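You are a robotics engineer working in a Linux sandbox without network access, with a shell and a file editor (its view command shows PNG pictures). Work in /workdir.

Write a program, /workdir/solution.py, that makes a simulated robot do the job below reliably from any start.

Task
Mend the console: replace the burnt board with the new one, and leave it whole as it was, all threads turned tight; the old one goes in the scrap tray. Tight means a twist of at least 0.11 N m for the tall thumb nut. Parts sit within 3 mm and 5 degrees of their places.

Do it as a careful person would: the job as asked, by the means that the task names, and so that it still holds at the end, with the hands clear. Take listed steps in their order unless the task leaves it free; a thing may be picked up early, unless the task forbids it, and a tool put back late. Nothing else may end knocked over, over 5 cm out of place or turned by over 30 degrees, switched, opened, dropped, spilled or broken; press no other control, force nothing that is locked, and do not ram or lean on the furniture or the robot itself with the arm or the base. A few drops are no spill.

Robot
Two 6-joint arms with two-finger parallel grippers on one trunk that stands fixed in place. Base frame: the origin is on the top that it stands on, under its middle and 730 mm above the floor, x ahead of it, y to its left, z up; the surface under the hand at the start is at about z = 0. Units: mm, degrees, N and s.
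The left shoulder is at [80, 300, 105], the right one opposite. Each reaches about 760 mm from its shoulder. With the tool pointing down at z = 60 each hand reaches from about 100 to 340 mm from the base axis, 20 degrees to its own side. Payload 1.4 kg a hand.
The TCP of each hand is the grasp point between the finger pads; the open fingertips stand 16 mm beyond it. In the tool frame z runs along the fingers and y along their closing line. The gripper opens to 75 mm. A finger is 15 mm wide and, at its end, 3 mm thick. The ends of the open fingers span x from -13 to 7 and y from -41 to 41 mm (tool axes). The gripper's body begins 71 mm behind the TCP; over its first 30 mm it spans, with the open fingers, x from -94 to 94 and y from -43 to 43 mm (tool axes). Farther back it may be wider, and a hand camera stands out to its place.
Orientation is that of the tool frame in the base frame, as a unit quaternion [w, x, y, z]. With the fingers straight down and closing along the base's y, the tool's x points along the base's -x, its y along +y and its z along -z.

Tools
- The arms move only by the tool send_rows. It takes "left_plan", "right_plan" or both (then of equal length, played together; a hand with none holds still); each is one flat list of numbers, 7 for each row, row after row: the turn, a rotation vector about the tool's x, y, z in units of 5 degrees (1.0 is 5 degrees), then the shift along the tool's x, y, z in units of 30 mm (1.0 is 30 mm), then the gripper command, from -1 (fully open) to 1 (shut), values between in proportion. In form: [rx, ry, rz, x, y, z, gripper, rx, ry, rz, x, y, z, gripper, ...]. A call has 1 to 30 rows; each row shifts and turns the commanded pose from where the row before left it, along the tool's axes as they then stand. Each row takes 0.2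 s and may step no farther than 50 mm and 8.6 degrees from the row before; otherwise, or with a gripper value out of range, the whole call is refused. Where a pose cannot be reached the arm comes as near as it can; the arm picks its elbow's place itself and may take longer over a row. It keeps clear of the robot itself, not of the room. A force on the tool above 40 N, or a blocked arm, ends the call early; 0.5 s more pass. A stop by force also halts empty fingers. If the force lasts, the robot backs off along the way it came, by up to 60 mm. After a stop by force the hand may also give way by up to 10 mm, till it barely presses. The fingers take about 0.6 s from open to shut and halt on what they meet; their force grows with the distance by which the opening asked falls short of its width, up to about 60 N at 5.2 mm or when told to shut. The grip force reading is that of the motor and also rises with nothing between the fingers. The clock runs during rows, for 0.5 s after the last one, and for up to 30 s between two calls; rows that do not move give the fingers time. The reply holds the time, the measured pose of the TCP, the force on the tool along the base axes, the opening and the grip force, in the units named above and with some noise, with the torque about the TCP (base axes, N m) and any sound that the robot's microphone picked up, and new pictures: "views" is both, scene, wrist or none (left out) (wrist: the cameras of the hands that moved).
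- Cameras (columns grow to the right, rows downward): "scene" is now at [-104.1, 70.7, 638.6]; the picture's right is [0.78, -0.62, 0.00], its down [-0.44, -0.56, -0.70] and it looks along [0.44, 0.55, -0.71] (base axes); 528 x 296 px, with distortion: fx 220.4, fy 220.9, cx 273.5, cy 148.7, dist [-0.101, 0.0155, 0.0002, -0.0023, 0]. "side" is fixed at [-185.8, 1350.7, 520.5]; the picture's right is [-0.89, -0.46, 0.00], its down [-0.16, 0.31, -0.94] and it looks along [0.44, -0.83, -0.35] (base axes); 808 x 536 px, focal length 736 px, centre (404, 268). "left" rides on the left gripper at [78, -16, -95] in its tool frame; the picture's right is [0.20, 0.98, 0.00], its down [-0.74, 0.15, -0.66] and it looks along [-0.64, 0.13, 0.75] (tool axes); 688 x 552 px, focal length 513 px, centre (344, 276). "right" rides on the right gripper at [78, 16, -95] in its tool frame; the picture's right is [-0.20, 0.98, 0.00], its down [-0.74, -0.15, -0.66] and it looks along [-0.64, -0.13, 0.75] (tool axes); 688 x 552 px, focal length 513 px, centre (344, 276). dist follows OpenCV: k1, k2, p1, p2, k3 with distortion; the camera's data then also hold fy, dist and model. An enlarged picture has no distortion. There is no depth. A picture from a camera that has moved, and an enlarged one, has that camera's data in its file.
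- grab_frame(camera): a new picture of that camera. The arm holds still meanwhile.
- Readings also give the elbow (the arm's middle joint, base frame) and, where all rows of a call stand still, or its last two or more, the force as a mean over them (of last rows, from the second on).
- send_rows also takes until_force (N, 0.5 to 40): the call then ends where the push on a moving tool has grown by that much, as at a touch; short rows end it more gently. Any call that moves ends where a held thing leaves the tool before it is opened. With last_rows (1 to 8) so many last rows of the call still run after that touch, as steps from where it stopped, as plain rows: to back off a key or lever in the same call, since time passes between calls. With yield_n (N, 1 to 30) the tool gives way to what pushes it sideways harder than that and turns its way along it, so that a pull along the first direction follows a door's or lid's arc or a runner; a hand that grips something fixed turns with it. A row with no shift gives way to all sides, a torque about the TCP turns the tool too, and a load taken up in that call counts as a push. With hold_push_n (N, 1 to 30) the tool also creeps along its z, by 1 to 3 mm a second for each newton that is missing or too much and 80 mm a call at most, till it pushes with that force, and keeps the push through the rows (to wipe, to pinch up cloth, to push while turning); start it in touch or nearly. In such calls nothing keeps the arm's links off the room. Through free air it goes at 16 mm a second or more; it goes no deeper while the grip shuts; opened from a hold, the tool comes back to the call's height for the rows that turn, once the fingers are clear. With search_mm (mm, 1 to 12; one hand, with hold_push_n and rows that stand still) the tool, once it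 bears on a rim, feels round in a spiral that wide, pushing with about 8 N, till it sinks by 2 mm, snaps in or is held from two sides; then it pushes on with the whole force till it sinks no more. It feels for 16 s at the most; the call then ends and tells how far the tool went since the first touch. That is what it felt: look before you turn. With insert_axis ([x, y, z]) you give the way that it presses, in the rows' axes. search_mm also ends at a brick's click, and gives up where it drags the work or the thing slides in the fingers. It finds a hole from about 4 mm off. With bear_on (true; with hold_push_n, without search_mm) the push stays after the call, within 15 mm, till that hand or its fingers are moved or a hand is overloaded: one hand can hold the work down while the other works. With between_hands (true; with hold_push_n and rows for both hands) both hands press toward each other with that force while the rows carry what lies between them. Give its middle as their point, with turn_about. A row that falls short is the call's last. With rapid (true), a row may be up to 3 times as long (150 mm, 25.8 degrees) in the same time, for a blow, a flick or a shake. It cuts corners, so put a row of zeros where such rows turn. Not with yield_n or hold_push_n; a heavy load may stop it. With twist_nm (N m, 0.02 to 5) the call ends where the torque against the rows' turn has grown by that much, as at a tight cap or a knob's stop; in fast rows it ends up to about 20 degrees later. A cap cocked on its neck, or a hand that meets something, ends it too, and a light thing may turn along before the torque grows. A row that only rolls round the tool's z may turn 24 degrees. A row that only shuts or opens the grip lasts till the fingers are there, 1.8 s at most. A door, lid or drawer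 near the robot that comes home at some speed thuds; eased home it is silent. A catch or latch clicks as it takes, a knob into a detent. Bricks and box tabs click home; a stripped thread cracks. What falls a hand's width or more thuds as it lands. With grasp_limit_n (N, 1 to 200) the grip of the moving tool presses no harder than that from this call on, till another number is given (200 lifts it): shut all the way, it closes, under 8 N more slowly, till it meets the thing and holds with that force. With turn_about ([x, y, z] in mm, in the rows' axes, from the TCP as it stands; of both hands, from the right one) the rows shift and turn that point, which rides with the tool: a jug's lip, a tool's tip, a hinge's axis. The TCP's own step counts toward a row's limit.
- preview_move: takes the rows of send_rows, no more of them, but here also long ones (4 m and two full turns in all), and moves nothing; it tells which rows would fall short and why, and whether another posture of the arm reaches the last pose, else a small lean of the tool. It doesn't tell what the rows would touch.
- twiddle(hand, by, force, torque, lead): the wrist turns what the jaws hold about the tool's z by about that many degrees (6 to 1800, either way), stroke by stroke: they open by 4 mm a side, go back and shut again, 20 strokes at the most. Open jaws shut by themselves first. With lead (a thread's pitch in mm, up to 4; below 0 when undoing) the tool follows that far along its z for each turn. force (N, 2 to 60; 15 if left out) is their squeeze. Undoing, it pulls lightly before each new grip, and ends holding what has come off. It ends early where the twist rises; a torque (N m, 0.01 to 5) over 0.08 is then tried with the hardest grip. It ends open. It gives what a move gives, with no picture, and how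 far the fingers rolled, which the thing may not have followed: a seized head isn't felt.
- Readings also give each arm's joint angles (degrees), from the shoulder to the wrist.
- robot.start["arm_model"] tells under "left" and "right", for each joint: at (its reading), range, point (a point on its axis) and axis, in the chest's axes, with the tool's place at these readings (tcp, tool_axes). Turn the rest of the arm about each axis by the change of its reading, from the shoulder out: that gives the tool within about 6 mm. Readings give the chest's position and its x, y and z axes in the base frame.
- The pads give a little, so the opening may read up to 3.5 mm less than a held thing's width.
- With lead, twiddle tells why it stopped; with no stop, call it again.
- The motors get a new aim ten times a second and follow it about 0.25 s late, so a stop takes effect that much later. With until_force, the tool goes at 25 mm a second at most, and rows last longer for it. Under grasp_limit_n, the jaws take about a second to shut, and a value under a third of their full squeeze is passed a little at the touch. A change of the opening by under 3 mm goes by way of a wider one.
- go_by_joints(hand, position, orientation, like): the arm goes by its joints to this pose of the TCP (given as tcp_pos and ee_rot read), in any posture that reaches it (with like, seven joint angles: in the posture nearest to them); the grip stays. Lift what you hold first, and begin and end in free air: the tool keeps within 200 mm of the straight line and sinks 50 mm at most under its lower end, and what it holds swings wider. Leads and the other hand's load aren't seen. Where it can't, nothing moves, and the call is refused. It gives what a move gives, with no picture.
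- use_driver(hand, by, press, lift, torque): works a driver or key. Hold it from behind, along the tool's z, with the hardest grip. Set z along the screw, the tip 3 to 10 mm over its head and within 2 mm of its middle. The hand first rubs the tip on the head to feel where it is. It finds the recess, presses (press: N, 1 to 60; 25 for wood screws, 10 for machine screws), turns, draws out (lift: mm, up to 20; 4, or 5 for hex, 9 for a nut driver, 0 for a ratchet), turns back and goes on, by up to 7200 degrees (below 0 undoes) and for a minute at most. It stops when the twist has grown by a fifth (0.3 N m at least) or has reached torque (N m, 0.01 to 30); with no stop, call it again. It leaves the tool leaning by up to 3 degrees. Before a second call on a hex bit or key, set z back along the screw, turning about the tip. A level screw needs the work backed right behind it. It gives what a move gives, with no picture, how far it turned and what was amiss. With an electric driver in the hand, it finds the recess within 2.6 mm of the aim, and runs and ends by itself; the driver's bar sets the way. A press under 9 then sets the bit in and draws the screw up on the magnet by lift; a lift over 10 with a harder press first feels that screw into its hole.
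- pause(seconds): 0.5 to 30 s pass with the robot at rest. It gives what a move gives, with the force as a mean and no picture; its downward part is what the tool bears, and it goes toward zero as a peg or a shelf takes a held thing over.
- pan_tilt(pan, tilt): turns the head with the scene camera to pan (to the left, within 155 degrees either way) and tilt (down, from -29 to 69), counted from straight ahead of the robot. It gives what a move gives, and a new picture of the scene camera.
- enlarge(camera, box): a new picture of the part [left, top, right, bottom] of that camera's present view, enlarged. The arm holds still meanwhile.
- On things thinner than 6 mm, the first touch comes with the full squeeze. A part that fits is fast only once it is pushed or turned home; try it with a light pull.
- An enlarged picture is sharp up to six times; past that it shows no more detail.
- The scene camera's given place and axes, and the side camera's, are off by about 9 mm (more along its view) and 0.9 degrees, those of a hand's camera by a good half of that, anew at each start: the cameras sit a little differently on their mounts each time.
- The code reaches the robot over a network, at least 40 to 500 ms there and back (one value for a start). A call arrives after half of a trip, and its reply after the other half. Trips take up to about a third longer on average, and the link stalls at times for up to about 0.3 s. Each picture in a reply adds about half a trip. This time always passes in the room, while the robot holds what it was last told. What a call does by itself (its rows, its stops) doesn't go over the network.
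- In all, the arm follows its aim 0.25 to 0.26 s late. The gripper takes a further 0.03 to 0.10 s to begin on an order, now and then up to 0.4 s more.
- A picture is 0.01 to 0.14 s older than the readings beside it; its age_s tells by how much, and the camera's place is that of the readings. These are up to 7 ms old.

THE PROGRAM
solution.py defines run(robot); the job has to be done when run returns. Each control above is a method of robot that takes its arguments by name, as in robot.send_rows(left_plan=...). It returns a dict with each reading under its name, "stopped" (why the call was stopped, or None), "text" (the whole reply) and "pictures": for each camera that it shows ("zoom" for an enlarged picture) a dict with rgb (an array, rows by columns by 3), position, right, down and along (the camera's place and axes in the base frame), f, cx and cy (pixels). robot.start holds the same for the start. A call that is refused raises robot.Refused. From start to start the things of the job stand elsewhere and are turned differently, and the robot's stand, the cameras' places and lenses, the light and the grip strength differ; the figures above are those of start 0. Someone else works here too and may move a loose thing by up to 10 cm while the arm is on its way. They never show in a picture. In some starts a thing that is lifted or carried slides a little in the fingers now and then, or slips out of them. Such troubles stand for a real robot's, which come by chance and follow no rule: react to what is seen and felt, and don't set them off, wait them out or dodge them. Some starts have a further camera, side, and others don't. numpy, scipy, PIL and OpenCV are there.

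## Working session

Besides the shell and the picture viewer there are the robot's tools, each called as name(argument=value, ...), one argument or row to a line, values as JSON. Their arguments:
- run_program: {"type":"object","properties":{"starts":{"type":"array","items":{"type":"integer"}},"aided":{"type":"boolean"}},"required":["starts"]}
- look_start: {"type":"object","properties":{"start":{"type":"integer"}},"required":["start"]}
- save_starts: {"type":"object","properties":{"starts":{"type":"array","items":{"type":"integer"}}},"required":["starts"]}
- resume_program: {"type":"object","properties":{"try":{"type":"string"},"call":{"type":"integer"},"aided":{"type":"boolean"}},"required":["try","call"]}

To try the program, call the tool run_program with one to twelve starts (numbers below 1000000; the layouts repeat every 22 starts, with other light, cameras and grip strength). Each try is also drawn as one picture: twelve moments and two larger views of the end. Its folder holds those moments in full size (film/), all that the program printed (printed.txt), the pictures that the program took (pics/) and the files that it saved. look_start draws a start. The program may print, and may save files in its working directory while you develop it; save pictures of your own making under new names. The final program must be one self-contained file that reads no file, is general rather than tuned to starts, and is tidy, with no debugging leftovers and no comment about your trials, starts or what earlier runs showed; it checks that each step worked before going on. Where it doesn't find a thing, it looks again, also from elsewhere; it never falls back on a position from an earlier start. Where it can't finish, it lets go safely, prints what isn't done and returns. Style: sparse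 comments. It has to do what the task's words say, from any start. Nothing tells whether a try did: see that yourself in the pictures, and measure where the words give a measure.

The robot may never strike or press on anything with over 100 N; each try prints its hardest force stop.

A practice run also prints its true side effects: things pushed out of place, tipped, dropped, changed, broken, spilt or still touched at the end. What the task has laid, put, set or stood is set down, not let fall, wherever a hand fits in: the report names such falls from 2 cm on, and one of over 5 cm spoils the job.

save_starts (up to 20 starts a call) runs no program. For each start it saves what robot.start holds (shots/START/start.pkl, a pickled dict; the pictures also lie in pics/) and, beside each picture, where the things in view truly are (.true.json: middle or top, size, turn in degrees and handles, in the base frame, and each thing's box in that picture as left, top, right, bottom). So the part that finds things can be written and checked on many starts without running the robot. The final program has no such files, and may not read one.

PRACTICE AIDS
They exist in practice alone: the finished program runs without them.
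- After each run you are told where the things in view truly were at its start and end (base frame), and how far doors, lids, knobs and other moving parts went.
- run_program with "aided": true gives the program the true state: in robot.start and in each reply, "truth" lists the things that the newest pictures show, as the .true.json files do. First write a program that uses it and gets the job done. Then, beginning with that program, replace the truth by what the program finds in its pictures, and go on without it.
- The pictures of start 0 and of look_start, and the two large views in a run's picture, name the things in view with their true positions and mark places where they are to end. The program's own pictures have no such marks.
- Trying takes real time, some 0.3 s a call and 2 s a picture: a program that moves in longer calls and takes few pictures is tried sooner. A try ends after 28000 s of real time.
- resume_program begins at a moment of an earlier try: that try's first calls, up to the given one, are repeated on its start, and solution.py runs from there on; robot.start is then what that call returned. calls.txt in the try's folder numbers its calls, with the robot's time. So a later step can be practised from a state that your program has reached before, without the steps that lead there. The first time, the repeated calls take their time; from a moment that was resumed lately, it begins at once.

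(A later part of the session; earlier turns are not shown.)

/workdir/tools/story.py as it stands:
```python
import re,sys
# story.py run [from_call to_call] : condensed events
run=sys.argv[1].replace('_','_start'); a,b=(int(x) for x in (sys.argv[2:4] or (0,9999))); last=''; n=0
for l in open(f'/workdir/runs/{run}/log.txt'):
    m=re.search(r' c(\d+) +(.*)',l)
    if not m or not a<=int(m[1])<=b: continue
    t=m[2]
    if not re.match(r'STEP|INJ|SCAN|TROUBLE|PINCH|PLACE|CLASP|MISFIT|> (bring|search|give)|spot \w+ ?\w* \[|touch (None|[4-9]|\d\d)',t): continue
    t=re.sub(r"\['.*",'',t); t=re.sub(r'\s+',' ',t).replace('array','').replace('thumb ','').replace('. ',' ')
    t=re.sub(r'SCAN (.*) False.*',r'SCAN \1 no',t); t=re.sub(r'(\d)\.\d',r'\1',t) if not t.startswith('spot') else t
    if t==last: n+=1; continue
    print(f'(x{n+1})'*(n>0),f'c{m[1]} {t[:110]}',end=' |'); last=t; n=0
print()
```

run_program(
  starts=[182,183,184,185,186,187,188,189,190,191,192,201],
)

```text
start 182: the program ran to its end; ended at 1037 s after 558 calls; force stops 0; side effects: none; picture: runs/030_start182/film.png
truly, at the start (base frame, mm): console base middle [285.0, 237.0, 21.0], turned -75.0 degrees; new board middle [346.0, -129.0, 14.0], turned -54.0 degrees; top shell middle [285.0, 237.0, 47.0], turned -75.0 degrees; game cartridge middle [308.0, 243.0, 57.0], turned -75.0 degrees; scrap tray top [220.0, 443.0, 10.0], turned -89.0 degrees; orange t-shirt middle [386.0, -267.0, 32.0], its own corners (two of the hem, then the upper outer ends) [[390.0, -346.0, 1.0], [382.0, -274.0, 1.0], [484.0, -218.0, 1.0], [309.0, -322.0, 1.0]], the middle of its top edge [408.0, -183.0, 5.0], 20% lying open; project mat middle [306.0, 210.0, 6.0], turned -89.0 degrees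; console leaflet middle [593.0, 228.0, 133.0], turned -90.0 degrees; scrap tray middle [220.0, 443.0, 17.0], turned -89.0 degrees
truly, at the end (base frame, mm): console base middle [285.0, 237.0, 21.0], turned -75.0 degrees; new board middle [247.0, 267.0, 28.0], turned -75.0 degrees; top shell middle [285.0, 237.0, 47.0], turned -75.0 degrees; game cartridge middle [308.0, 243.0, 57.0], turned -75.0 degrees; burnt board middle [222.0, 450.0, 18.0], turned 94.0 degrees; scrap tray top [220.0, 443.0, 10.0], turned -89.0 degrees; orange t-shirt middle [385.0, -266.0, 31.0], its own corners (two of the hem, then the upper outer ends) [[390.0, -346.0, 1.0], [382.0, -274.0, 1.0], [484.0, -218.0, 1.0], [309.0, -322.0, 1.0]], the middle of its top edge [408.0, -183.0, 5.0], 20% lying open; scrap tray middle [220.0, 443.0, 17.0], turned -89.0 degrees; project mat middle [306.0, 210.0, 6.0], turned -89.0 degrees

start 183: the program ran to its end; ended at 1859 s after 933 calls; force stops 0; side effects: none; picture: runs/030_start183/film.png
truly, at the start (base frame, mm): console base middle [334.0, 218.0, 21.0], turned -86.0 degrees; new board middle [296.0, -82.0, 14.0], turned 165.0 degrees; top shell middle [334.0, 218.0, 47.0], turned -86.0 degrees; game cartridge middle [358.0, 220.0, 57.0], turned -86.0 degrees; scrap tray top [356.0, 405.0, 10.0], turned 97.0 degrees; project mat middle [365.0, 270.0, 6.0], turned -90.0 degrees; orange t-shirt middle [436.0, -217.0, 32.0], its own corners (two of the hem, then the upper outer ends) [[440.0, -296.0, 1.0], [432.0, -224.0, 1.0], [534.0, -168.0, 1.0], [359.0, -272.0, 1.0]], the middle of its top edge [458.0, -133.0, 5.0], 20% lying open; scrap tray middle [356.0, 405.0, 17.0], turned 97.0 degrees; console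 leaflet middle [646.0, 261.0, 133.0], turned -90.0 degrees
truly, at the end (base frame, mm): console base middle [334.0, 219.0, 21.0], turned -86.0 degrees; new board middle [304.0, 255.0, 28.0], turned -87.0 degrees; tall thumb nut middle [357.0, 421.0, 23.0], turned 151.0 degrees; top shell middle [166.0, 94.0, 21.0], turned -66.0 degrees; game cartridge middle [480.0, 255.0, 45.0], turned -86.0 degrees; burnt board middle [358.0, 409.0, 18.0], turned 95.0 degrees; scrap tray top [356.0, 405.0, 10.0], turned 97.0 degrees; orange t-shirt middle [436.0, -217.0, 32.0], its own corners (two of the hem, then the upper outer ends) [[440.0, -296.0, 1.0], [432.0, -224.0, 1.0], [534.0, -168.0, 1.0], [359.0, -272.0, 1.0]], the middle of its top edge [458.0, -133.0, 5.0], 20% lying open; scrap tray middle [356.0, 405.0, 17.0], turned 97.0 degrees; project mat middle [365.0, 270.0, 6.0], turned -90.0 degrees
Stopped because the hand does not find the thumb nut. Not done: turn the thumb nut tight; put the top shell on; put the cartridge in; take the hands away.

start 184: the program ran to its end; ended at 963 s after 511 calls; force stops 0; side effects: none; picture: runs/030_start184/film.png
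truly, at the start (base frame, mm): console base middle [318.0, 242.0, 21.0], turned -79.0 degrees; new board middle [332.0, -22.0, 14.0], turned -29.0 degrees; top shell middle [318.0, 242.0, 47.0], turned -79.0 degrees; game cartridge middle [341.0, 246.0, 57.0], turned -79.0 degrees; scrap tray top [220.0, 448.0, 10.0], turned 78.0 degrees; project mat middle [313.0, 323.0, 6.0], turned -90.0 degrees; orange t-shirt middle [386.0, -167.0, 32.0], its own corners (two of the hem, then the upper outer ends) [[390.0, -246.0, 1.0], [382.0, -174.0, 1.0], [484.0, -118.0, 1.0], [309.0, -222.0, 1.0]], the middle of its top edge [408.0, -83.0, 5.0], 20% lying open; console leaflet middle [589.0, 299.0, 133.0], turned -89.0 degrees; scrap tray middle [220.0, 448.0, 17.0], turned 78.0 degrees
truly, at the end (base frame, mm): console base middle [317.0, 243.0, 21.0], turned -79.0 degrees; new board middle [282.0, 275.0, 28.0], turned -81.0 degrees; top shell middle [317.0, 243.0, 47.0], turned -79.0 degrees; game cartridge middle [341.0, 247.0, 57.0], turned -79.0 degrees; burnt board middle [224.0, 452.0, 18.0], turned 75.0 degrees; scrap tray top [220.0, 448.0, 10.0], turned 78.0 degrees; orange t-shirt middle [386.0, -167.0, 32.0], its own corners (two of the hem, then the upper outer ends) [[390.0, -246.0, 1.0], [382.0, -174.0, 1.0], [484.0, -118.0, 1.0], [309.0, -222.0, 1.0]], the middle of its top edge [408.0, -83.0, 5.0], 20% lying open; scrap tray middle [220.0, 448.0, 17.0], turned 78.0 degrees; project mat middle [313.0, 323.0, 6.0], turned -90.0 degrees

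start 185: the program ran to its end; ended at 1033 s after 470 calls; force stops 0; side effects: none; picture: runs/030_start185/film.png
truly, at the start (base frame, mm): console base middle [399.0, 325.0, 21.0], turned -90.0 degrees; new board middle [333.0, -13.0, 14.0], turned -30.0 degrees; top shell middle [399.0, 325.0, 47.0], turned -90.0 degrees; game cartridge middle [423.0, 325.0, 57.0], turned -90.0 degrees; scrap tray top [254.0, 434.0, 10.0], turned -88.0 degrees; orange t-shirt middle [436.0, -267.0, 32.0], its own corners (two of the hem, then the upper outer ends) [[440.0, -346.0, 1.0], [432.0, -274.0, 1.0], [534.0, -218.0, 1.0], [359.0, -322.0, 1.0]], the middle of its top edge [458.0, -183.0, 5.0], 20% lying open; project mat middle [342.0, 202.0, 6.0], turned -88.0 degrees; scrap tray middle [254.0, 434.0, 17.0], turned -88.0 degrees; console leaflet middle [634.0, 292.0, 133.0], turned -88.0 degrees
truly, at the end (base frame, mm): console base middle [399.0, 325.0, 21.0], turned -90.0 degrees; new board middle [371.0, 363.0, 28.0], turned -90.0 degrees; top shell middle [399.0, 325.0, 47.0], turned -90.0 degrees; game cartridge middle [424.0, 325.0, 57.0], turned -90.0 degrees; burnt board middle [252.0, 445.0, 18.0], turned -88.0 degrees; scrap tray top [254.0, 434.0, 10.0], turned -88.0 degrees; orange t-shirt middle [436.0, -267.0, 32.0], its own corners (two of the hem, then the upper outer ends) [[440.0, -346.0, 1.0], [432.0, -274.0, 1.0], [534.0, -218.0, 1.0], [359.0, -322.0, 1.0]], the middle of its top edge [458.0, -183.0, 5.0], 20% lying open; scrap tray middle [254.0, 434.0, 17.0], turned -88.0 degrees; project mat middle [342.0, 202.0, 6.0], turned -88.0 degrees

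start 186: the program ran to its end; ended at 731 s after 377 calls; force stops 1, the hardest at 40 N; side effects: none; picture: runs/030_start186/film.png
truly, at the start (base frame, mm): console base middle [333.0, 245.0, 21.0], turned -52.0 degrees; new board middle [351.0, -13.0, 14.0], turned -24.0 degrees; top shell middle [333.0, 245.0, 47.0], turned -52.0 degrees; game cartridge middle [352.0, 259.0, 57.0], turned -52.0 degrees; scrap tray top [235.0, 505.0, 10.0], turned -90.0 degrees; orange t-shirt middle [386.0, -217.0, 32.0], its own corners (two of the hem, then the upper outer ends) [[390.0, -296.0, 1.0], [382.0, -224.0, 1.0], [484.0, -168.0, 1.0], [309.0, -272.0, 1.0]], the middle of its top edge [408.0, -133.0, 5.0], 20% lying open; project mat middle [315.0, 270.0, 6.0], turned -90.0 degrees; console leaflet middle [588.0, 262.0, 133.0], turned -91.0 degrees; scrap tray middle [235.0, 505.0, 17.0], turned -90.0 degrees
truly, at the end (base frame, mm): console base middle [335.0, 252.0, 21.0], turned -56.0 degrees; new board middle [291.0, 268.0, 28.0], turned -55.0 degrees; tall thumb nut middle [242.0, 290.0, 25.0], turned -62.0 degrees; top shell middle [191.0, 117.0, 23.0], turned -52.0 degrees; game cartridge middle [404.0, 390.0, 45.0], turned -51.0 degrees; burnt board middle [231.0, 508.0, 18.0], turned 95.0 degrees; scrap tray top [235.0, 505.0, 10.0], turned -90.0 degrees; orange t-shirt middle [386.0, -217.0, 32.0], its own corners (two of the hem, then the upper outer ends) [[390.0, -296.0, 1.0], [382.0, -224.0, 1.0], [484.0, -168.0, 1.0], [309.0, -272.0, 1.0]], the middle of its top edge [408.0, -133.0, 5.0], 20% lying open; scrap tray middle [235.0, 505.0, 17.0], turned -90.0 degrees; project mat middle [315.0, 270.0, 6.0], turned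 -90.0 degrees
Stopped because something else comes up with the thumb nut. Not done: turn the thumb nut tight; put the top shell on; put the cartridge in; take the hands away.

start 187: the program ran to its end; ended at 941 s after 496 calls; force stops 0; side effects: none; picture: runs/030_start187/film.png
truly, at the start (base frame, mm): console base middle [364.0, 353.0, 21.0], turned -75.0 degrees; new board middle [236.0, 167.0, 14.0], turned 156.0 degrees; top shell middle [364.0, 353.0, 47.0], turned -75.0 degrees; game cartridge middle [387.0, 360.0, 57.0], turned -75.0 degrees; scrap tray top [225.0, 540.0, 10.0], turned -89.0 degrees; project mat middle [309.0, 306.0, 6.0], turned -89.0 degrees; orange t-shirt middle [386.0, -167.0, 32.0], its own corners (two of the hem, then the upper outer ends) [[390.0, -246.0, 1.0], [382.0, -174.0, 1.0], [484.0, -118.0, 1.0], [309.0, -222.0, 1.0]], the middle of its top edge [408.0, -83.0, 5.0], 20% lying open; console leaflet middle [587.0, 320.0, 133.0], turned -90.0 degrees; scrap tray middle [225.0, 540.0, 17.0], turned -89.0 degrees; project mat middle [345.0, 230.0, -247.0], turned -90.0 degrees
truly, at the end (base frame, mm): console base middle [363.0, 354.0, 21.0], turned -75.0 degrees; new board middle [326.0, 383.0, 28.0], turned -75.0 degrees; top shell middle [363.0, 354.0, 47.0], turned -75.0 degrees; game cartridge middle [386.0, 360.0, 57.0], turned -75.0 degrees; scrap tray top [225.0, 540.0, 10.0], turned -89.0 degrees; scrap tray middle [225.0, 540.0, 17.0], turned -89.0 degrees; orange t-shirt middle [386.0, -167.0, 32.0], its own corners (two of the hem, then the upper outer ends) [[390.0, -246.0, 1.0], [382.0, -174.0, 1.0], [484.0, -118.0, 1.0], [309.0, -222.0, 1.0]], the middle of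 its top edge [408.0, -83.0, 5.0], 20% lying open; project mat middle [309.0, 306.0, 6.0], turned -89.0 degrees; console leaflet middle [587.0, 320.0, 133.0], turned -90.0 degrees

start 188: the program ran to its end; ended at 1074 s after 548 calls; force stops 0; side effects: none; picture: runs/030_start188/film.png
truly, at the start (base frame, mm): console base middle [304.0, 219.0, 21.0], turned -100.0 degrees; new board middle [312.0, -113.0, 14.0], turned -99.0 degrees; top shell middle [304.0, 219.0, 47.0], turned -100.0 degrees; game cartridge middle [328.0, 215.0, 57.0], turned -100.0 degrees; scrap tray top [285.0, 405.0, 10.0], turned -90.0 degrees; orange t-shirt middle [436.0, -317.0, 32.0], its own corners (two of the hem, then the upper outer ends) [[440.0, -396.0, 1.0], [432.0, -324.0, 1.0], [534.0, -268.0, 1.0], [359.0, -372.0, 1.0]], the middle of its top edge [458.0, -233.0, 5.0], 20% lying open; project mat middle [365.0, 170.0, 6.0], turned -90.0 degrees; scrap tray middle [285.0, 405.0, 17.0], turned -90.0 degrees; console leaflet middle [644.0, 177.0, 133.0], turned -89.0 degrees
truly, at the end (base frame, mm): console base middle [304.0, 219.0, 21.0], turned -99.0 degrees; new board middle [282.0, 261.0, 28.0], turned -98.0 degrees; top shell middle [304.0, 219.0, 47.0], turned -99.0 degrees; game cartridge middle [328.0, 215.0, 57.0], turned -100.0 degrees; burnt board middle [282.0, 410.0, 18.0], turned -90.0 degrees; scrap tray top [285.0, 405.0, 10.0], turned -90.0 degrees; orange t-shirt middle [436.0, -317.0, 32.0], its own corners (two of the hem, then the upper outer ends) [[440.0, -396.0, 1.0], [432.0, -324.0, 1.0], [534.0, -268.0, 1.0], [359.0, -372.0, 1.0]], the middle of its top edge [458.0, -233.0, 5.0], 20% lying open; scrap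 tray middle [285.0, 405.0, 17.0], turned -90.0 degrees; project mat middle [365.0, 170.0, 6.0], turned -90.0 degrees

start 189: the program ran to its end; ended at 1000 s after 455 calls; force stops 0; side effects: none; picture: runs/030_start189/film.png
truly, at the start (base frame, mm): console base middle [414.0, 278.0, 21.0], turned -91.0 degrees; new board middle [285.0, 180.0, 14.0], turned 40.0 degrees; top shell middle [414.0, 278.0, 47.0], turned -91.0 degrees; game cartridge middle [438.0, 278.0, 57.0], turned -91.0 degrees; scrap tray top [277.0, 492.0, 10.0], turned 37.0 degrees; project mat middle [365.0, 370.0, 6.0], turned -90.0 degrees; orange t-shirt middle [436.0, -117.0, 32.0], its own corners (two of the hem, then the upper outer ends) [[440.0, -196.0, 1.0], [432.0, -124.0, 1.0], [534.0, -68.0, 1.0], [359.0, -172.0, 1.0]], the middle of its top edge [458.0, -33.0, 5.0], 20% lying open; console leaflet middle [637.0, 370.0, 133.0], turned -90.0 degrees; scrap tray middle [277.0, 492.0, 17.0], turned 37.0 degrees
truly, at the end (base frame, mm): console base middle [414.0, 279.0, 21.0], turned -91.0 degrees; new board middle [386.0, 318.0, 28.0], turned -91.0 degrees; top shell middle [414.0, 279.0, 47.0], turned -91.0 degrees; game cartridge middle [438.0, 278.0, 57.0], turned -91.0 degrees; burnt board middle [284.0, 495.0, 18.0], turned -140.0 degrees; scrap tray top [277.0, 492.0, 10.0], turned 37.0 degrees; scrap tray middle [277.0, 492.0, 17.0], turned 37.0 degrees; orange t-shirt middle [436.0, -117.0, 32.0], its own corners (two of the hem, then the upper outer ends) [[440.0, -196.0, 1.0], [432.0, -124.0, 1.0], [534.0, -68.0, 1.0], [359.0, -172.0, 1.0]], the middle of its top edge [458.0, -33.0, 5.0], 20% lying open; project mat middle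 [365.0, 370.0, 6.0], turned -90.0 degrees

start 190: the program ran to its end; ended at 1610 s after 834 calls; force stops 0; side effects: none; picture: runs/030_start190/film.png
truly, at the start (base frame, mm): console base middle [390.0, 235.0, 21.0], turned -114.0 degrees; new board middle [241.0, 268.0, 14.0], turned 155.0 degrees; top shell middle [390.0, 235.0, 47.0], turned -114.0 degrees; game cartridge middle [412.0, 225.0, 57.0], turned -114.0 degrees; scrap tray top [257.0, 467.0, 10.0], turned 79.0 degrees; project mat middle [365.0, 370.0, 6.0], turned -90.0 degrees; orange t-shirt middle [436.0, -117.0, 32.0], its own corners (two of the hem, then the upper outer ends) [[440.0, -196.0, 1.0], [432.0, -124.0, 1.0], [534.0, -68.0, 1.0], [359.0, -172.0, 1.0]], the middle of its top edge [458.0, -33.0, 5.0], 20% lying open; console leaflet middle [647.0, 277.0, 133.0], turned -90.0 degrees; scrap tray middle [257.0, 467.0, 17.0], turned 79.0 degrees
truly, at the end (base frame, mm): console base middle [389.0, 235.0, 21.0], turned -114.0 degrees; new board middle [373.0, 282.0, 28.0], turned -94.0 degrees; tall thumb nut middle [341.0, 264.0, 22.0], turned -24.0 degrees; top shell middle [433.0, 477.0, 23.0], turned -94.0 degrees; game cartridge middle [333.0, 79.0, 45.0], turned 166.0 degrees; burnt board middle [259.0, 472.0, 18.0], turned -102.0 degrees; scrap tray top [257.0, 467.0, 10.0], turned 79.0 degrees; scrap tray middle [257.0, 467.0, 17.0], turned 79.0 degrees; orange t-shirt middle [436.0, -117.0, 32.0], its own corners (two of the hem, then the upper outer ends) [[440.0, -196.0, 1.0], [432.0, -124.0, 1.0], [534.0, -68.0, 1.0], [359.0, -172.0, 1.0]], the middle of its top edge [458.0, -33.0, 5.0], 20% lying open; project mat middle [365.0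, 370.0, 6.0], turned -90.0 degrees
Stopped because something else comes up with the thumb nut. Not done: turn the thumb nut tight; put the top shell on; put the cartridge in; take the hands away.

start 191: the program ran to its end; ended at 1023 s after 555 calls; force stops 0; side effects: none; picture: runs/030_start191/film.png
truly, at the start (base frame, mm): console base middle [429.0, 298.0, 21.0], turned -86.0 degrees; new board middle [259.0, 167.0, 14.0], turned -51.0 degrees; top shell middle [429.0, 298.0, 47.0], turned -86.0 degrees; game cartridge middle [453.0, 300.0, 57.0], turned -86.0 degrees; scrap tray top [261.0, 324.0, 10.0], turned 74.0 degrees; orange t-shirt middle [436.0, -217.0, 32.0], its own corners (two of the hem, then the upper outer ends) [[440.0, -296.0, 1.0], [432.0, -224.0, 1.0], [534.0, -168.0, 1.0], [359.0, -272.0, 1.0]], the middle of its top edge [458.0, -133.0, 5.0], 20% lying open; project mat middle [358.0, 269.0, 6.0], turned -89.0 degrees; scrap tray middle [261.0, 324.0, 17.0], turned 74.0 degrees; console leaflet middle [634.0, 207.0, 133.0], turned -90.0 degrees
truly, at the end (base frame, mm): console base middle [429.0, 298.0, 21.0], turned -86.0 degrees; new board middle [398.0, 335.0, 28.0], turned -86.0 degrees; top shell middle [429.0, 298.0, 47.0], turned -86.0 degrees; game cartridge middle [453.0, 300.0, 57.0], turned -87.0 degrees; burnt board middle [263.0, 329.0, 18.0], turned -102.0 degrees; scrap tray top [261.0, 323.0, 10.0], turned 74.0 degrees; orange t-shirt middle [436.0, -217.0, 32.0], its own corners (two of the hem, then the upper outer ends) [[440.0, -296.0, 1.0], [432.0, -224.0, 1.0], [534.0, -168.0, 1.0], [359.0, -272.0, 1.0]], the middle of its top edge [458.0, -133.0, 5.0], 20% lying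 open; scrap tray middle [261.0, 323.0, 17.0], turned 74.0 degrees; project mat middle [358.0, 269.0, 6.0], turned -89.0 degrees

start 192: the program ran to its end; ended at 1082 s after 571 calls; force stops 0; side effects: none; picture: runs/030_start192/film.png
truly, at the start (base frame, mm): console base middle [374.0, 215.0, 21.0], turned -89.0 degrees; new board middle [412.0, -60.0, 14.0], turned -163.0 degrees; top shell middle [374.0, 215.0, 47.0], turned -89.0 degrees; game cartridge middle [398.0, 216.0, 57.0], turned -89.0 degrees; scrap tray top [250.0, 404.0, 10.0], turned -91.0 degrees; orange t-shirt middle [435.0, -317.0, 32.0], its own corners (two of the hem, then the upper outer ends) [[440.0, -396.0, 1.0], [432.0, -324.0, 1.0], [534.0, -268.0, 1.0], [359.0, -372.0, 1.0]], the middle of its top edge [458.0, -233.0, 5.0], 20% lying open; project mat middle [327.0, 168.0, 6.0], turned -91.0 degrees; scrap tray middle [250.0, 404.0, 17.0], turned -91.0 degrees; console leaflet middle [613.0, 132.0, 133.0], turned -92.0 degrees
truly, at the end (base frame, mm): console base middle [375.0, 215.0, 21.0], turned -89.0 degrees; new board middle [346.0, 254.0, 28.0], turned -89.0 degrees; top shell middle [375.0, 215.0, 47.0], turned -89.0 degrees; game cartridge middle [399.0, 216.0, 57.0], turned -89.0 degrees; burnt board middle [252.0, 409.0, 18.0], turned 88.0 degrees; scrap tray top [250.0, 404.0, 10.0], turned -91.0 degrees; orange t-shirt middle [435.0, -317.0, 32.0], its own corners (two of the hem, then the upper outer ends) [[440.0, -396.0, 1.0], [432.0, -324.0, 1.0], [534.0, -268.0, 1.0], [359.0, -372.0, 1.0]], the middle of its top edge [458.0, -233.0, 5.0], 20% lying open; scrap tray middle [250.0, 404.0, 17.0], turned -91.0 degrees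; project mat middle [327.0, 168.0, 6.0], turned -91.0 degrees

start 201: the program ran to its end; ended at 979 s after 511 calls; force stops 0; side effects: none; picture: runs/030_start201/film.png
truly, at the start (base frame, mm): console base middle [353.0, 234.0, 21.0], turned -72.0 degrees; new board middle [318.0, -76.0, 14.0], turned -51.0 degrees; top shell middle [353.0, 234.0, 47.0], turned -72.0 degrees; game cartridge middle [375.0, 241.0, 57.0], turned -72.0 degrees; scrap tray top [269.0, 498.0, 10.0], turned -93.0 degrees; project mat middle [338.0, 260.0, 6.0], turned -93.0 degrees; orange t-shirt middle [436.0, -217.0, 32.0], its own corners (two of the hem, then the upper outer ends) [[440.0, -296.0, 1.0], [432.0, -224.0, 1.0], [534.0, -168.0, 1.0], [359.0, -272.0, 1.0]], the middle of its top edge [458.0, -133.0, 5.0], 20% lying open; console leaflet middle [638.0, 240.0, 133.0], turned -88.0 degrees; scrap tray middle [269.0, 498.0, 17.0], turned -93.0 degrees
truly, at the end (base frame, mm): console base middle [352.0, 233.0, 21.0], turned -71.0 degrees; new board middle [313.0, 261.0, 28.0], turned -72.0 degrees; top shell middle [352.0, 233.0, 47.0], turned -71.0 degrees; game cartridge middle [376.0, 241.0, 57.0], turned -71.0 degrees; burnt board middle [268.0, 506.0, 18.0], turned 93.0 degrees; scrap tray top [269.0, 498.0, 10.0], turned -93.0 degrees; orange t-shirt middle [436.0, -217.0, 32.0], its own corners (two of the hem, then the upper outer ends) [[440.0, -296.0, 1.0], [432.0, -224.0, 1.0], [534.0, -168.0, 1.0], [359.0, -272.0, 1.0]], the middle of its top edge [458.0, -133.0, 5.0], 20% lying open; scrap tray middle [269.0, 498.0, 17.0], turned -93.0 degrees; project mat middle [338.0, 260.0, 6.0], turned -93.0 degrees
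```

```bash
cd /workdir; for r in 183 186 190; do echo "== $r"; python3 tools/story.py 030_$r 140 2000 | fold -w 230 | head -14; done
```

```text
== 183
 c163 PLACE nut [270 360 6 86] tilt 0 lean 0 | c163 INJECTED drop nut 4 11 | c165 TROUBLE the nut has slipped from the fingers  | c169 SCAN nut no |(x3) c173 > search  | c179 spot nut [519.5 285.3 6 89.9] 0.62 | c181 spot nut [199
.8 102.8 6 84.8] 0.62 | c183 spot nut [195.2 119.6 6 86.8] 0.54 | c188 spot nut [520 286.2 6 101.2] 0.62 | c190 spot nut [189.3 98 6 94.7] 0.59 | c192 spot nut [ 95.8 622.9 6 77.4] 0.56 | c197 spot nut [187.8 544.6 6 82.3] 0.55 | 
c199 spot nut [519.9 286.5 6 90.4] 0.58 | c201 spot nut [190.6 130.8 6 90.6] 0.56 | c206 spot nut [182.6 199.1 6 86.1] 0.52 | c208 spot nut [197.8 118.4 6 90.2] 0.56 | c210 spot nut [124.6 623.7 6 81.4] 0.56 | c212 SCAN nut no |(x
3) c216 > search  | c222 spot nut [529.3 289.2 6 83.8] 0.58 | c224 spot nut [189.6 96.7 6 95.3] 0.59 | c226 spot nut [ 90.6 540.6 6 80.9] 0.53 | c231 spot nut [520.7 285.8 6 100.2] 0.63 | c233 spot nut [200.6 101.8 6 76.4] 0.58 | 
c235 spot nut [ 93.6 569.3 6 80.7] 0.52 | c240 spot nut [100.9 391.2 6 83.3] 0.5 | c242 spot nut [519.6 285.9 6 92.4] 0.57 | c244 spot nut [199.7 102.3 6 83.8] 0.59 | c249 spot nut [125.3 180.1 6 96.4] 0.57 | c251 spot nut [168.1 
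190.9 6 86.2] 0.51 | c253 spot nut [198.5 119.2 6 82.9] 0.55 | c255 SCAN nut no |(x3) c259 TROUBLE the hand does not find the nut  | c262 MISFIT burnt board [-0 0 1 -0 0 -0] | c262 STEP 3 undo the nut | c262 STEP 4 put the burnt b
oard in the scrap tray | c275 CLASP burnt board False True 19 | c302 STEP 5 fit the new board | c306 SCAN nut True tilt 81 dir 39 [359 419 18] | c334 MISFIT new board [ 0 0 0 0 0 -0] | c334 STEP 6 turn the nut tight | c334 > bring
 nut | c334 PINCH nut (([361, 420, 25 , 41, 16, 14]), 'w 18 theta 59 room -10', ([ 2, -0, 9])) | c338 SCAN nut no |(x2) c342 SCAN nut True tilt 80 dir -79 [356 419 17] | c342 > bring nut | c342 PINCH nut (([358, 413, 29, 111, 10, 
-26]), 'w 18 theta 51 room -10', ([-2, -0, 12])) | c355 SCAN nut no |(x2) c359 SCAN nut True tilt 81 dir -4 [346 436 18] | c359 > bring nut | c359 PINCH nut (([351, 436, 27, -6 , 21, -2]), 'w 18 theta 59 room -10', ([ 0, 0, 12 ]))
 | c363 SCAN nut no |(x3) c367 > search  | c372 spot nut [ 67 500.2 6 -20.6] 0.54 | c374 spot nut [ 89.2 517.9 6 -26.1] 0.54 | c376 spot nut [ 65.6 511.4 6 -12.7] 0.53 | c381 spot nut [521.1 287 6 -4.4] 0.63 | c383 spot nut [ 26.7
 327.8 6 -10.1] 0.54 | c385 spot nut [ 89.7 539.1 6 -24.6] 0.53 | c390 spot nut [521 286.1 6 -13.6] 0.57 | c392 spot nut [ 86.7 388.2 6 -27.5] 0.49 | c394 spot nut [190.5 572.8 6 -14.3] 0.54 | c399 spot nut [134.2 622.4 6 -23.5] 0
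.54 | c401 spot nut [ 53.9 448.3 6 -22.9] 0.5 | c403 spot nut [ 89.4 553.7 6 -18 ] 0.53 | c405 SCAN nut no |(x3) c409 > search  | c415 spot nut [520.9 286.8 6 -4.5] 0.59 | c417 spot nut [ 48.7 547.6 6 -24.5] 0.53 | c419 spot nut [
 94.8 621.8 6 -15.3] 0.55 | c424 spot nut [520.9 286.7 6 -3.7] 0.64 | c426 spot nut [ 93.2 565.9 6 -28 ] 0.54 | c428 spot nut [ 89.9 551.8 6 -11.6] 0.54 | c433 spot nut [520.7 287.2 6 -5.1] 0.58 | c435 spot nut [ 23.7 560.6 6 -20.
3] 0.54 | c437 spot nut [255.6 414.3 6 -19 ] 0.38 | c442 spot nut [ 95.5 622.9 6 -19.4] 0.54 | c444 spot nut [121.5 620.7 6 -18.6] 0.55 | c446 spot nut [ 89.6 549.4 6 -24.4] 0.52 | c448 SCAN nut no |(x3) c452 TROUBLE the hand does
== 186
 c161 PLACE nut [255 375 6 89] tilt 0 lean 0 | c161 INJECTED drop nut 11 11 | c163 TROUBLE the nut has slipped from the fingers  | c167 SCAN nut True tilt 0 dir -170 [269 361 18 ] | c170 MISFIT burnt board [ 0 0 0 0 -0 0 ] | c170 
STEP 3 undo the nut | c181 PLACE nut [255 375 6 26] tilt 0 lean 0 | c194 STEP 4 put the burnt board in the scrap tray | c218 STEP 5 fit the new board | c246 MISFIT new board [0 0 0 0 0 0] | c246 STEP 6 turn the nut tight | c254 IN
JECTED drop nut 9 14 | c256 TROUBLE the nut has slipped from the fingers  | c260 SCAN nut True tilt 180 dir 40 [241 287 25] | c263 MISFIT new board [0 0 0 0 0 1] | c263 STEP 6 turn the nut tight | c267 SCAN nut True tilt 180 dir 1
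05 [242 289 24] | c267 PINCH nut (([241, 291, 34, 105 , -0 , 0 ]), 'w 18 theta 180 room 0', ([ 2, -1, 11])) | c274 CLASP nut True False 18 | c281 TROUBLE something else comes up with the nut  | c285 SCAN nut True tilt 180 dir -68 
[239 289 27] | c288 MISFIT new board [ 1 -0 0 0 0 1] | c288 STEP 6 turn the nut tight | c292 SCAN nut True tilt 180 dir 66 [240 292 25] | c292 PINCH nut (([241 , 292, 31, 61, -0 , -0 ]), 'w 18 theta 180 room 2', ([ 0, 0, 14])) | c
303 TROUBLE stopped in row 1 (left hand): the force on the tool passed its limit at 40 N (the readings are from af | c307 MISFIT new board [ 1 0 0 -0 0 1] | c307 STEP 6 turn the nut tight | c311 SCAN nut True tilt 180 dir 37 [242 
290 26] | c311 PINCH nut (([241, 294, 37, -68 , 0 , 0 ]), 'w 18 theta 180 room 1', ([-3, 2, 10])) | c317 CLASP nut True False 18 | c324 TROUBLE something else comes up with the nut  | c328 SCAN nut True tilt 180 dir 93 [240 292 26
] | c331 MISFIT new board [ 1 -0 0 0 0 1] | c331 STEP 6 turn the nut tight | c335 SCAN nut True tilt 180 dir 55 [240 292 23] | c335 PINCH nut (([240, 293, 33, 103, 0 , -0 ]), 'w 18 theta 180 room 2', ([-0, 0, 10])) | c341 CLASP nu
t True False 18 | c348 TROUBLE something else comes up with the nut  | c352 SCAN nut no |(x2) c356 SCAN nut True tilt 180 dir 42 [243 292 26] | c359 MISFIT new board [ 1 -0 0 0 0 1] | c359 STEP 6 turn the nut tight | c363 SCAN nut
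 True tilt 180 dir 100 [240 293 25] | c363 PINCH nut (([240, 294, 35, 104, 0 , 0 ]), 'w 18 theta 180 room 2', ([-1, 0, 10])) | c369 CLASP nut True False 18 | c376 TROUBLE something else comes up with the nut  | c376 > give_up |
== 190
 c179 PLACE nut [300 330 6 74] tilt 0 lean 0 | c179 INJECTED drop nut 5 9 | c181 TROUBLE the nut has slipped from the fingers  | c185 SCAN nut no |(x3) c189 > search  | c195 spot nut [410.8 391.7 6 81.3] 0.45 | c197 spot nut [391.
8 393.8 6 79.9] 0.46 | c199 spot nut [423.5 250 6 80.6] 0.49 | c204 spot nut [531.5 263.3 6 83.1] 0.57 | c206 spot nut [197.3 332.4 6 82.3] 0.39 | c208 spot nut [211.8 227.8 6 78.2] 0.46 | c213 spot nut [529.3 -66.2 6 88.6] 0.65 |
 c215 spot nut [199.3 391.4 6 89.2] 0.53 | c217 spot nut [187.2 393.6 6 78.9] 0.57 | c222 spot nut [ 338.1 -176.6 6 89.5] 0.63 | c224 spot nut [376.1 337.6 6 87 ] 0.49 | c226 spot nut [380.4 349.4 6 82.3] 0.49 | c228 SCAN nut no |
(x3) c232 > search  | c238 spot nut [403.6 418.7 6 81 ] 0.45 | c240 spot nut [464.2 387.2 6 82.1] 0.45 | c242 spot nut [222.2 320.4 6 89 ] 0.5 | c247 spot nut [529.4 -66.3 6 88.2] 0.65 | c249 spot nut [529.2 261.9 6 78.9] 0.6 | c2
51 spot nut [416.1 217.1 6 86.4] 0.56 | c256 spot nut [190 393.5 6 80 ] 0.59 | c258 spot nut [447.4 388.7 6 81.3] 0.46 | c260 spot nut [404.4 392.9 6 81.5] 0.45 | c265 spot nut [282.4 -21.6 6 75.4] 0.56 | c267 spot nut [383.4 336.
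1 6 85.4] 0.49 | c269 spot nut [ 14.6 350.9 6 83.3] 0.46 | c271 SCAN nut no |(x3) c275 TROUBLE the hand does not find the nut  | c279 MISFIT burnt board [-0 0 0 0 0 0] | c279 STEP 3 undo the nut | c279 STEP 4 put the burnt board i
n the scrap tray | c304 STEP 5 fit the new board | c308 SCAN nut no |(x3) c312 > search  | c318 spot nut [360.9 283.4 6 86.3] 0.78 | c320 SCAN nut no |(x3) c324 > search  | c330 spot nut [360.4 283.1 6 87.7] 0.77 | c332 SCAN nut n
o |(x2) c336 SCAN nut True tilt 80 dir -33 [265 272 14] | c446 TROUBLE the new board does not go into its place  | c446 PLACE new board [285 345 6 167] tilt 0 lean 6 | c458 STEP 5 fit the new board | c509 MISFIT new board [0 0 0 0
 0 0] | c509 STEP 6 turn the nut tight | c509 > bring nut | c510 PINCH nut (([270, 268, 26 , -30, 18, -10]), 'w 18 theta 58 room 3', ([-1, -0, 14 ])) | c512 > bring nut | c512 PINCH nut (([334 , 257, 33, 43, -0 , 0 ]), 'w 19 theta
 80 room 3', ([-2, -0, 11])) | c516 SCAN nut no |(x3) c520 > search  | c526 spot nut [440.5 -29.8 6 42.2] 0.66 | c528 spot nut [391.3 -65.7 6 50.9] 0.62 | c530 spot nut [530 -66 6 46.1] 0.65 | c535 spot nut [530.2 260.7 6 52.7] 0.
59 | c537 spot nut [406.9 205.9 6 45.2] 0.52 | c539 spot nut [106 316.9 6 41.7] 0.47 | c544 spot nut [530.8 -68 6 46.2] 0.65 | c546 spot nut [440.3 -28.6 6 46.8] 0.66 | c548 spot nut [162.7 483.3 6 42.6] 0.43 | c553 spot nut [ 401
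.8 -171.9 6 32.8] 0.63 | c555 spot nut [407.3 -60.4 6 42.1] 0.61 | c557 spot nut [284.3 -18.4 6 51.3] 0.51 | c559 SCAN nut no |(x3) c563 > search  | c569 spot nut [528.9 -65.3 6 50 ] 0.64 | c571 spot nut [396.9 471.3 6 43.4] 0.43 
| c573 spot nut [420.5 390.7 6 42.8] 0.45 | c578 spot nut [530.3 -67.7 6 42.3] 0.64 | c580 spot nut [522.8 -70.7 6 41.7] 0.65 | c582 spot nut [440.2 -28.2 6 39.4] 0.66 | c587 spot nut [190.5 392.1 6 47 ] 0.58 | c589 spot nut [444.
7 391.1 6 42.7] 0.45 | c591 spot nut [463.2 386.7 6 43.4] 0.46 | c596 spot nut [ 358.2 -182.2 6 44.8] 0.63 | c598 spot nut [410.1 -61.5 6 39.6] 0.66 | c600 spot nut [210.4 3.4 6 45.7] 0.52 | c602 SCAN nut no |(x3) c606 TROUBLE the
```

```bash
cd /workdir && for r in 182 184 185 187 188 189 191 192 201; do echo "== $r"; python3 tools/story.py 030_$r 40 2000 | sed 's/c[0-9]* STEP \([0-9]\)[^|]*/S\1/g; s/PINCH nut (([^'"'"']*/PINCH /g' | fold -w 230 | head -7; done
```

```text
== 182
 S2| c52 PLACE top shell [360 30 6 3] tilt 0 lean 0 | S3| c164 PLACE nut [195 90 6 20] tilt 0 lean 0 | c164 INJECTED drop nut 5 13 | c166 TROUBLE the nut has slipped from the fingers  | c170 SCAN nut True tilt 0 dir -173 [244 215 
28] | c173 MISFIT burnt board [ 0 0 0 0 0 -0 ] | S3| S4| c184 CLASP burnt board False True 19 | c206 touch 4498547425246 | S5| c214 SCAN nut True tilt 0 dir 36 [242 216 27] | c223 PLACE nut [195 90 6 -62] tilt 0 lean 0 | c235 > br
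ing new board | c249 PLACE new board [225 -75 6 -53] tilt 0 lean 0 | c289 MISFIT new board [0 0 0 0 0 0] | S6| c297 INJECTED drop nut 10 27 | c299 TROUBLE the nut has slipped from the fingers  | c303 SCAN nut True tilt 1 dir -7 [2
11 133 20] | c306 MISFIT new board [ 0 0 0 -0 0 0] | S6| c456 MISFIT nut [ 0 0 0 0 0 -0] | S7| c475 TROUBLE the top shell has slipped from the fingers  | c479 SCAN top shell True tilt 1 dir 143 [360 38 25] | S7| c494 TROUBLE the t
op shell has slipped from the fingers  | c498 SCAN top shell True tilt 1 dir 143 [358 52 25 ] | S7| c532 MISFIT top shell [ 0 1 0 -0 0 0] | S8| c557 MISFIT cartridge [ 0 0 -0 0 -0 -0] | S9|
== 184
 S2| c51 PLACE top shell [165 90 6 -58] tilt 0 lean 0 | S3| c163 PLACE nut [315 90 6 69] tilt 0 lean 0 | c163 INJECTED drop nut 7 13 | c165 TROUBLE the nut has slipped from the fingers  | c169 SCAN nut True tilt 0 dir -100 [307 20
8 27] | c172 MISFIT burnt board [0 0 0 0 0 0 ] | S3| S4| c183 CLASP burnt board False True 19 | S5| c209 SCAN nut True tilt 0 dir 159 [306 207 25 ] | c219 PLACE nut [315 90 6 -9] tilt 0 lean 0 | c260 MISFIT new board [-0 -0 1 -0 0
 0] | S6| c271 INJECTED drop nut 21 24 | c273 TROUBLE the nut has slipped from the fingers  | c277 SCAN nut True tilt 0 dir 148 [290 229 26] | c280 MISFIT new board [-0 -0 1 -0 0 -0 ] | S6| c284 SCAN nut True tilt 0 dir 178 [292 2
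30 26] | c293 PLACE nut [315 90 6 -70] tilt 0 lean 0 | c309 MISFIT new board [-0 -0 0 -0 0 -0 ] | c449 MISFIT nut [ 0 0 0 -0 -0 -0] | S7| c480 MISFIT top shell [ 1 1 0 -0 -0 -0 ] | S8| c510 MISFIT cartridge [-1 -0 0 -0 0 -0] | S9|
== 185
 c48 PLACE top shell [375 120 6 168.] tilt 0 lean 0 | S3| c161 PLACE nut [285 315 6 108.] tilt 0 lean 0 | c161 INJECTED drop nut 3 8 | c163 TROUBLE the nut has slipped from the fingers  | c167 SCAN nut True tilt 0 dir 41 [369 340 
39] | c169 MISFIT nut [ 0 0 1 -0 0 0] | S3| c178 TROUBLE the nut has slipped from the fingers  | c182 SCAN nut True tilt 0 dir -140 [371 345 39] | c184 MISFIT nut [ 0 0 0 -0 0 -0] | S3| c193 TROUBLE the nut has slipped from the fi
ngers  | c197 SCAN nut True tilt 0 dir 52 [370 345 40] | c199 MISFIT nut [ 0 0 0 -0 0 0] | S3| c209 PLACE nut [285 315 6 108] tilt 0 lean 0 | S4| c251 SCAN burnt board True tilt 1 dir -117 [250 450 19] | S5| c278 MISFIT new board 
[ 0 0 0 -0 0 -0] | S6| c289 INJECTED drop nut 23 23 | c291 TROUBLE the nut has slipped from the fingers  | c295 MISFIT nut [-0 0 0 -0 -0 -0] | S6| c414 MISFIT nut [ 0 1 0 -0 0 0 ] | S7| c445 MISFIT top shell [ 1 2 -0 0 0 0 ] | S8|
 c469 MISFIT cartridge [-0 0 -0 -0 0 -0] | S9|
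== 187
 S2| c51 PLACE top shell [390 105 6 -92] tilt 0 lean 0 | c51 INJECTED drop top shell 11 20 | c53 TROUBLE the top shell has slipped from the fingers  | c57 SCAN top shell no | c59 SCAN top shell True tilt 9 dir -47 [399 266 44] | S
2| c69 PLACE top shell [ 375 90 6 -101] tilt 0 lean 0 | S3| c185 PLACE nut [270 255 6 93] tilt 0 lean 0 | S4| c215 touch 468786356222692 | S5| c242 MISFIT new board [ 0 -0 0 -0 0 -0] | S6| c393 MISFIT nut [0 0 0 0 0 0] | S7| c408 
INJECTED drop top shell 9 21 | c410 TROUBLE the top shell has slipped from the fingers  | c414 SCAN top shell True tilt 7 dir -90 [374 160 35] | S7| c427 PLACE top shell [360 105 6 -95] tilt 0 lean 0 | c469 MISFIT top shell [ 1 1 
0 -0 -0 -0] | S8| c495 MISFIT cartridge [-0 0 0 0 0 -0 ] | S9|
== 188
 S2| c48 PLACE top shell [ 180 0 6 -101] tilt 0 lean 0 | S3| c164 PLACE nut [390 360 6 87] tilt 0 lean 0 | c164 INJECTED drop nut 7 13 | c166 TROUBLE the nut has slipped from the fingers  | c170 SCAN nut True tilt 0 dir 49 [324 26
9 25] | c173 MISFIT burnt board [ 0 0 0 -0 0 0 ] | S3| S4| S5| c201 SCAN nut True tilt 1 dir -82 [323 270 26] | c210 PLACE nut [375 360 6 -80] tilt 0 lean 0 | c222 > bring new board | c234 PLACE new board [ 315 -75 6 -139] tilt 0 
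lean 0 | c274 MISFIT new board [0 0 0 0 0 0] | S6| c286 INJECTED drop nut 11 15 | c288 TROUBLE the nut has slipped from the fingers  | c292 SCAN nut True tilt 0 dir 0 [309 273 30] | c295 MISFIT new board [0 0 0 0 0 0] | S6| c300 S
CAN nut True tilt 1 dir -23 [310 273 28] | c310 PLACE nut [375 360 6 11.] tilt 0 lean 0 | c312 TROUBLE the nut has slipped from the fingers  | c316 SCAN nut True tilt 0 dir 110 [315 281 25] | c319 MISFIT new board [-0 -0 0 0 0 1] 
| S6| c324 SCAN nut True tilt 1 dir -10 [316 280 27 ] | c333 PLACE nut [375 360 6 -18] tilt 0 lean 0 | c349 MISFIT new board [-0 -0 0 -0 0 1] | c493 MISFIT nut [-0 0 0 0 0 0] | S7| c521 MISFIT top shell [ 1 2 -0 0 -0 0] | S8| c547
 MISFIT cartridge [ 0 0 -0 -0 -0 -0] | S9|
== 189
 c46 PLACE top shell [420 60 6 10] tilt 0 lean 0 | S3| c159 PLACE nut [300 285 6 100] tilt 0 lean 0 | c159 INJECTED drop nut 8 8 | c161 TROUBLE the nut has slipped from the fingers  | c165 SCAN nut True tilt 1 dir 33 [320 288 17] 
| c168 MISFIT burnt board [ 0 -0 0 0 0 -0 ] | S3| c178 PLACE nut [300 285 6 9] tilt 0 lean 0 | S4| S5| c243 MISFIT new board [-0 -0 0 0 -0 0] | S6| c252 INJECTED drop nut 10 18 | c254 TROUBLE the nut has slipped from the fingers  
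| c258 SCAN nut True tilt 0 dir -174 [329 281 18] | c261 MISFIT new board [-0 -0 0 0 0 0] | S6| c403 MISFIT nut [ 0 0 0 -0 0 0] | S7| c431 MISFIT top shell [-1 2 -0 -0 -0 0] | S8| c454 MISFIT cartridge [-0 0 0 0 0 0] | S9|
== 191
 S2| c51 PLACE top shell [345 510 6 -3] tilt 0 lean 0 | S3| c165 PLACE nut [330 240 6 23] tilt 0 lean 0 | c165 INJECTED drop nut 15 16 | c167 TROUBLE the nut has slipped from the fingers  | c171 SCAN nut True tilt 0 dir 132 [341 2
49 19] | c174 MISFIT burnt board [0 0 0 0 0 0 ] | S3| c186 PLACE nut [330 240 6 -24] tilt 0 lean 0 | S4| S5| c248 MISFIT new board [ 0 0 0 0 0 -0] | S6| c257 INJECTED drop nut 20 25 | c259 TROUBLE the nut has slipped from the fing
ers  | c263 SCAN nut no | c265 SCAN nut True tilt 81 dir 173 [429 281 21] | c268 MISFIT new board [-0 0 0 -0 0 -0] | S6| c272 SCAN nut True tilt 80 dir 166 [433 277 20] | c272 PINCH 'w 26 theta 80 room 0', ([-3, -0, 13])) | c285 C
LASP nut False False 26 | c285 PINCH 'w 18 theta 81 room 3', ([-2 , 0, 13])) | c289 SCAN nut no |(x2) c293 SCAN nut True tilt 78 dir -162 [432 281 19] | c293 PINCH 'w 18 theta 78 room 2', ([-2, 0, 16])) | c303 CLASP nut True False
 18 | c307 PLACE nut [272 205 12 -99 ] tilt 78 lean 0 | c326 SCAN nut True tilt 80 dir -98 [268 197 12] | c329 MISFIT new board [-0 0 0 0 0 -0] | c329 > bring nut | c330 PINCH 'w 18 theta 43 room 2', ([-5 , -0, 9])) | c333 > bring
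 nut | c334 PINCH 'w 19 theta 42 room 3', ([-5 , -0, 12])) | c345 CLASP nut True False 19 | c349 PLACE nut [284 208 7 75] tilt 9 lean 32 | c367 SCAN nut True tilt 0 dir -172 [281 198 20] | c498 MISFIT nut [ 0 0 1 0 -0 0] | S7| c52
7 MISFIT top shell [-0 3 -0 0 -0 0] | S8| c554 MISFIT cartridge [-1 -0 0 -0 0 -0] | S9|
== 192
 S2| c49 PLACE top shell [195 150 6 -88] tilt 0 lean 0 | c49 INJECTED drop top shell 15 15 | c51 TROUBLE the top shell has slipped from the fingers  | c55 SCAN top shell True tilt 0 dir -164 [214 155 23] | S2| c63 PLACE top shell 
[195 150 6 -88] tilt 0 lean 0 | S3| c181 PLACE nut [345 60 6 66] tilt 0 lean 0 | S4| S5| c225 > bring new board |(x2) c243 PLACE new board [ 390 -30 6 -122] tilt 0 lean 0 | c292 MISFIT new board [-0 -0 0 -0 0 0 ] | S6| c304 TROUBL
E the nut has slipped from the fingers  | c308 SCAN nut True tilt 81 dir 19 [359 92 12] | c311 MISFIT new board [-0 0 1 -0 0 -0 ] | S6| c312 > bring nut | c312 PINCH 'w 26 theta 81 room 2', ([-2, -0, 12])) | c319 CLASP nut True Fa
lse 26 | c321 PLACE nut [304 11 13 21] tilt 81 lean 0 | c337 SCAN nut True tilt 80 dir 20 [320 18 12] | c337 > bring nut | c337 PINCH 'w 18 theta 50 room 3', ([-4, -0 , 12])) | c344 CLASP nut True False 18 | c346 PLACE nut [298 14
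 6 21] tilt 8 lean 42 | c361 SCAN nut True tilt 0 dir 160 [302 17 20] | c492 MISFIT nut [ 0 -0 0 -0 0 0] | S7| c504 INJECTED drop top shell 8 10 | c506 TROUBLE the top shell has slipped from the fingers  | c509 SCAN top shell True
 tilt 142 dir -41 [202 165 68] | S7| c514 > bring top shell | c515 PINCH top shell (([227, 160, 62, 72 , 8, 27]), 'w 62 theta 143 room 20', ([ -1, -12, 43])) | c520 SCAN top shell True tilt 10 dir -172 [232 166 35] | c545 MISFIT t
op shell [ 1 2 0 0 -0 0] | S8| c570 MISFIT cartridge [-0 0 -0 -0 0 -0 ] | S9|
== 201
 S2| c51 PLACE top shell [195 135 6 -75] tilt 0 lean 0 | c51 INJECTED drop top shell 11 15 | c53 TROUBLE the top shell has slipped from the fingers  | c56 SCAN top shell True tilt 16 dir -162 [268 153 43] | S2| c65 PLACE top shell
 [195 135 6 -75] tilt 0 lean 0 | S3| c179 PLACE nut [270 345 6 84] tilt 0 lean 0 | S4| c215 touch 56840458399565 | S5| c247 MISFIT new board [-0 -0 0 -0 -0 -0] | S6| c392 MISFIT nut [ 0 -0 0 0 -0 0] | S7| c404 INJECTED drop top sh
ell 10 10 | c406 TROUBLE the top shell has slipped from the fingers  | c409 SCAN top shell True tilt 13 dir -159 [251 182 38] | S7| c419 PLACE top shell [195 135 6 -74] tilt 0 lean 0 | c449 TROUBLE the console has been moved  | c4
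49 PLACE top shell [195 135 6 -74] tilt 0 lean 0 | S7| c487 MISFIT top shell [ 1 1 0 0 -0 0] | S8| c510 MISFIT cartridge [-0 0 0 -0 0 -0] | S9|
```

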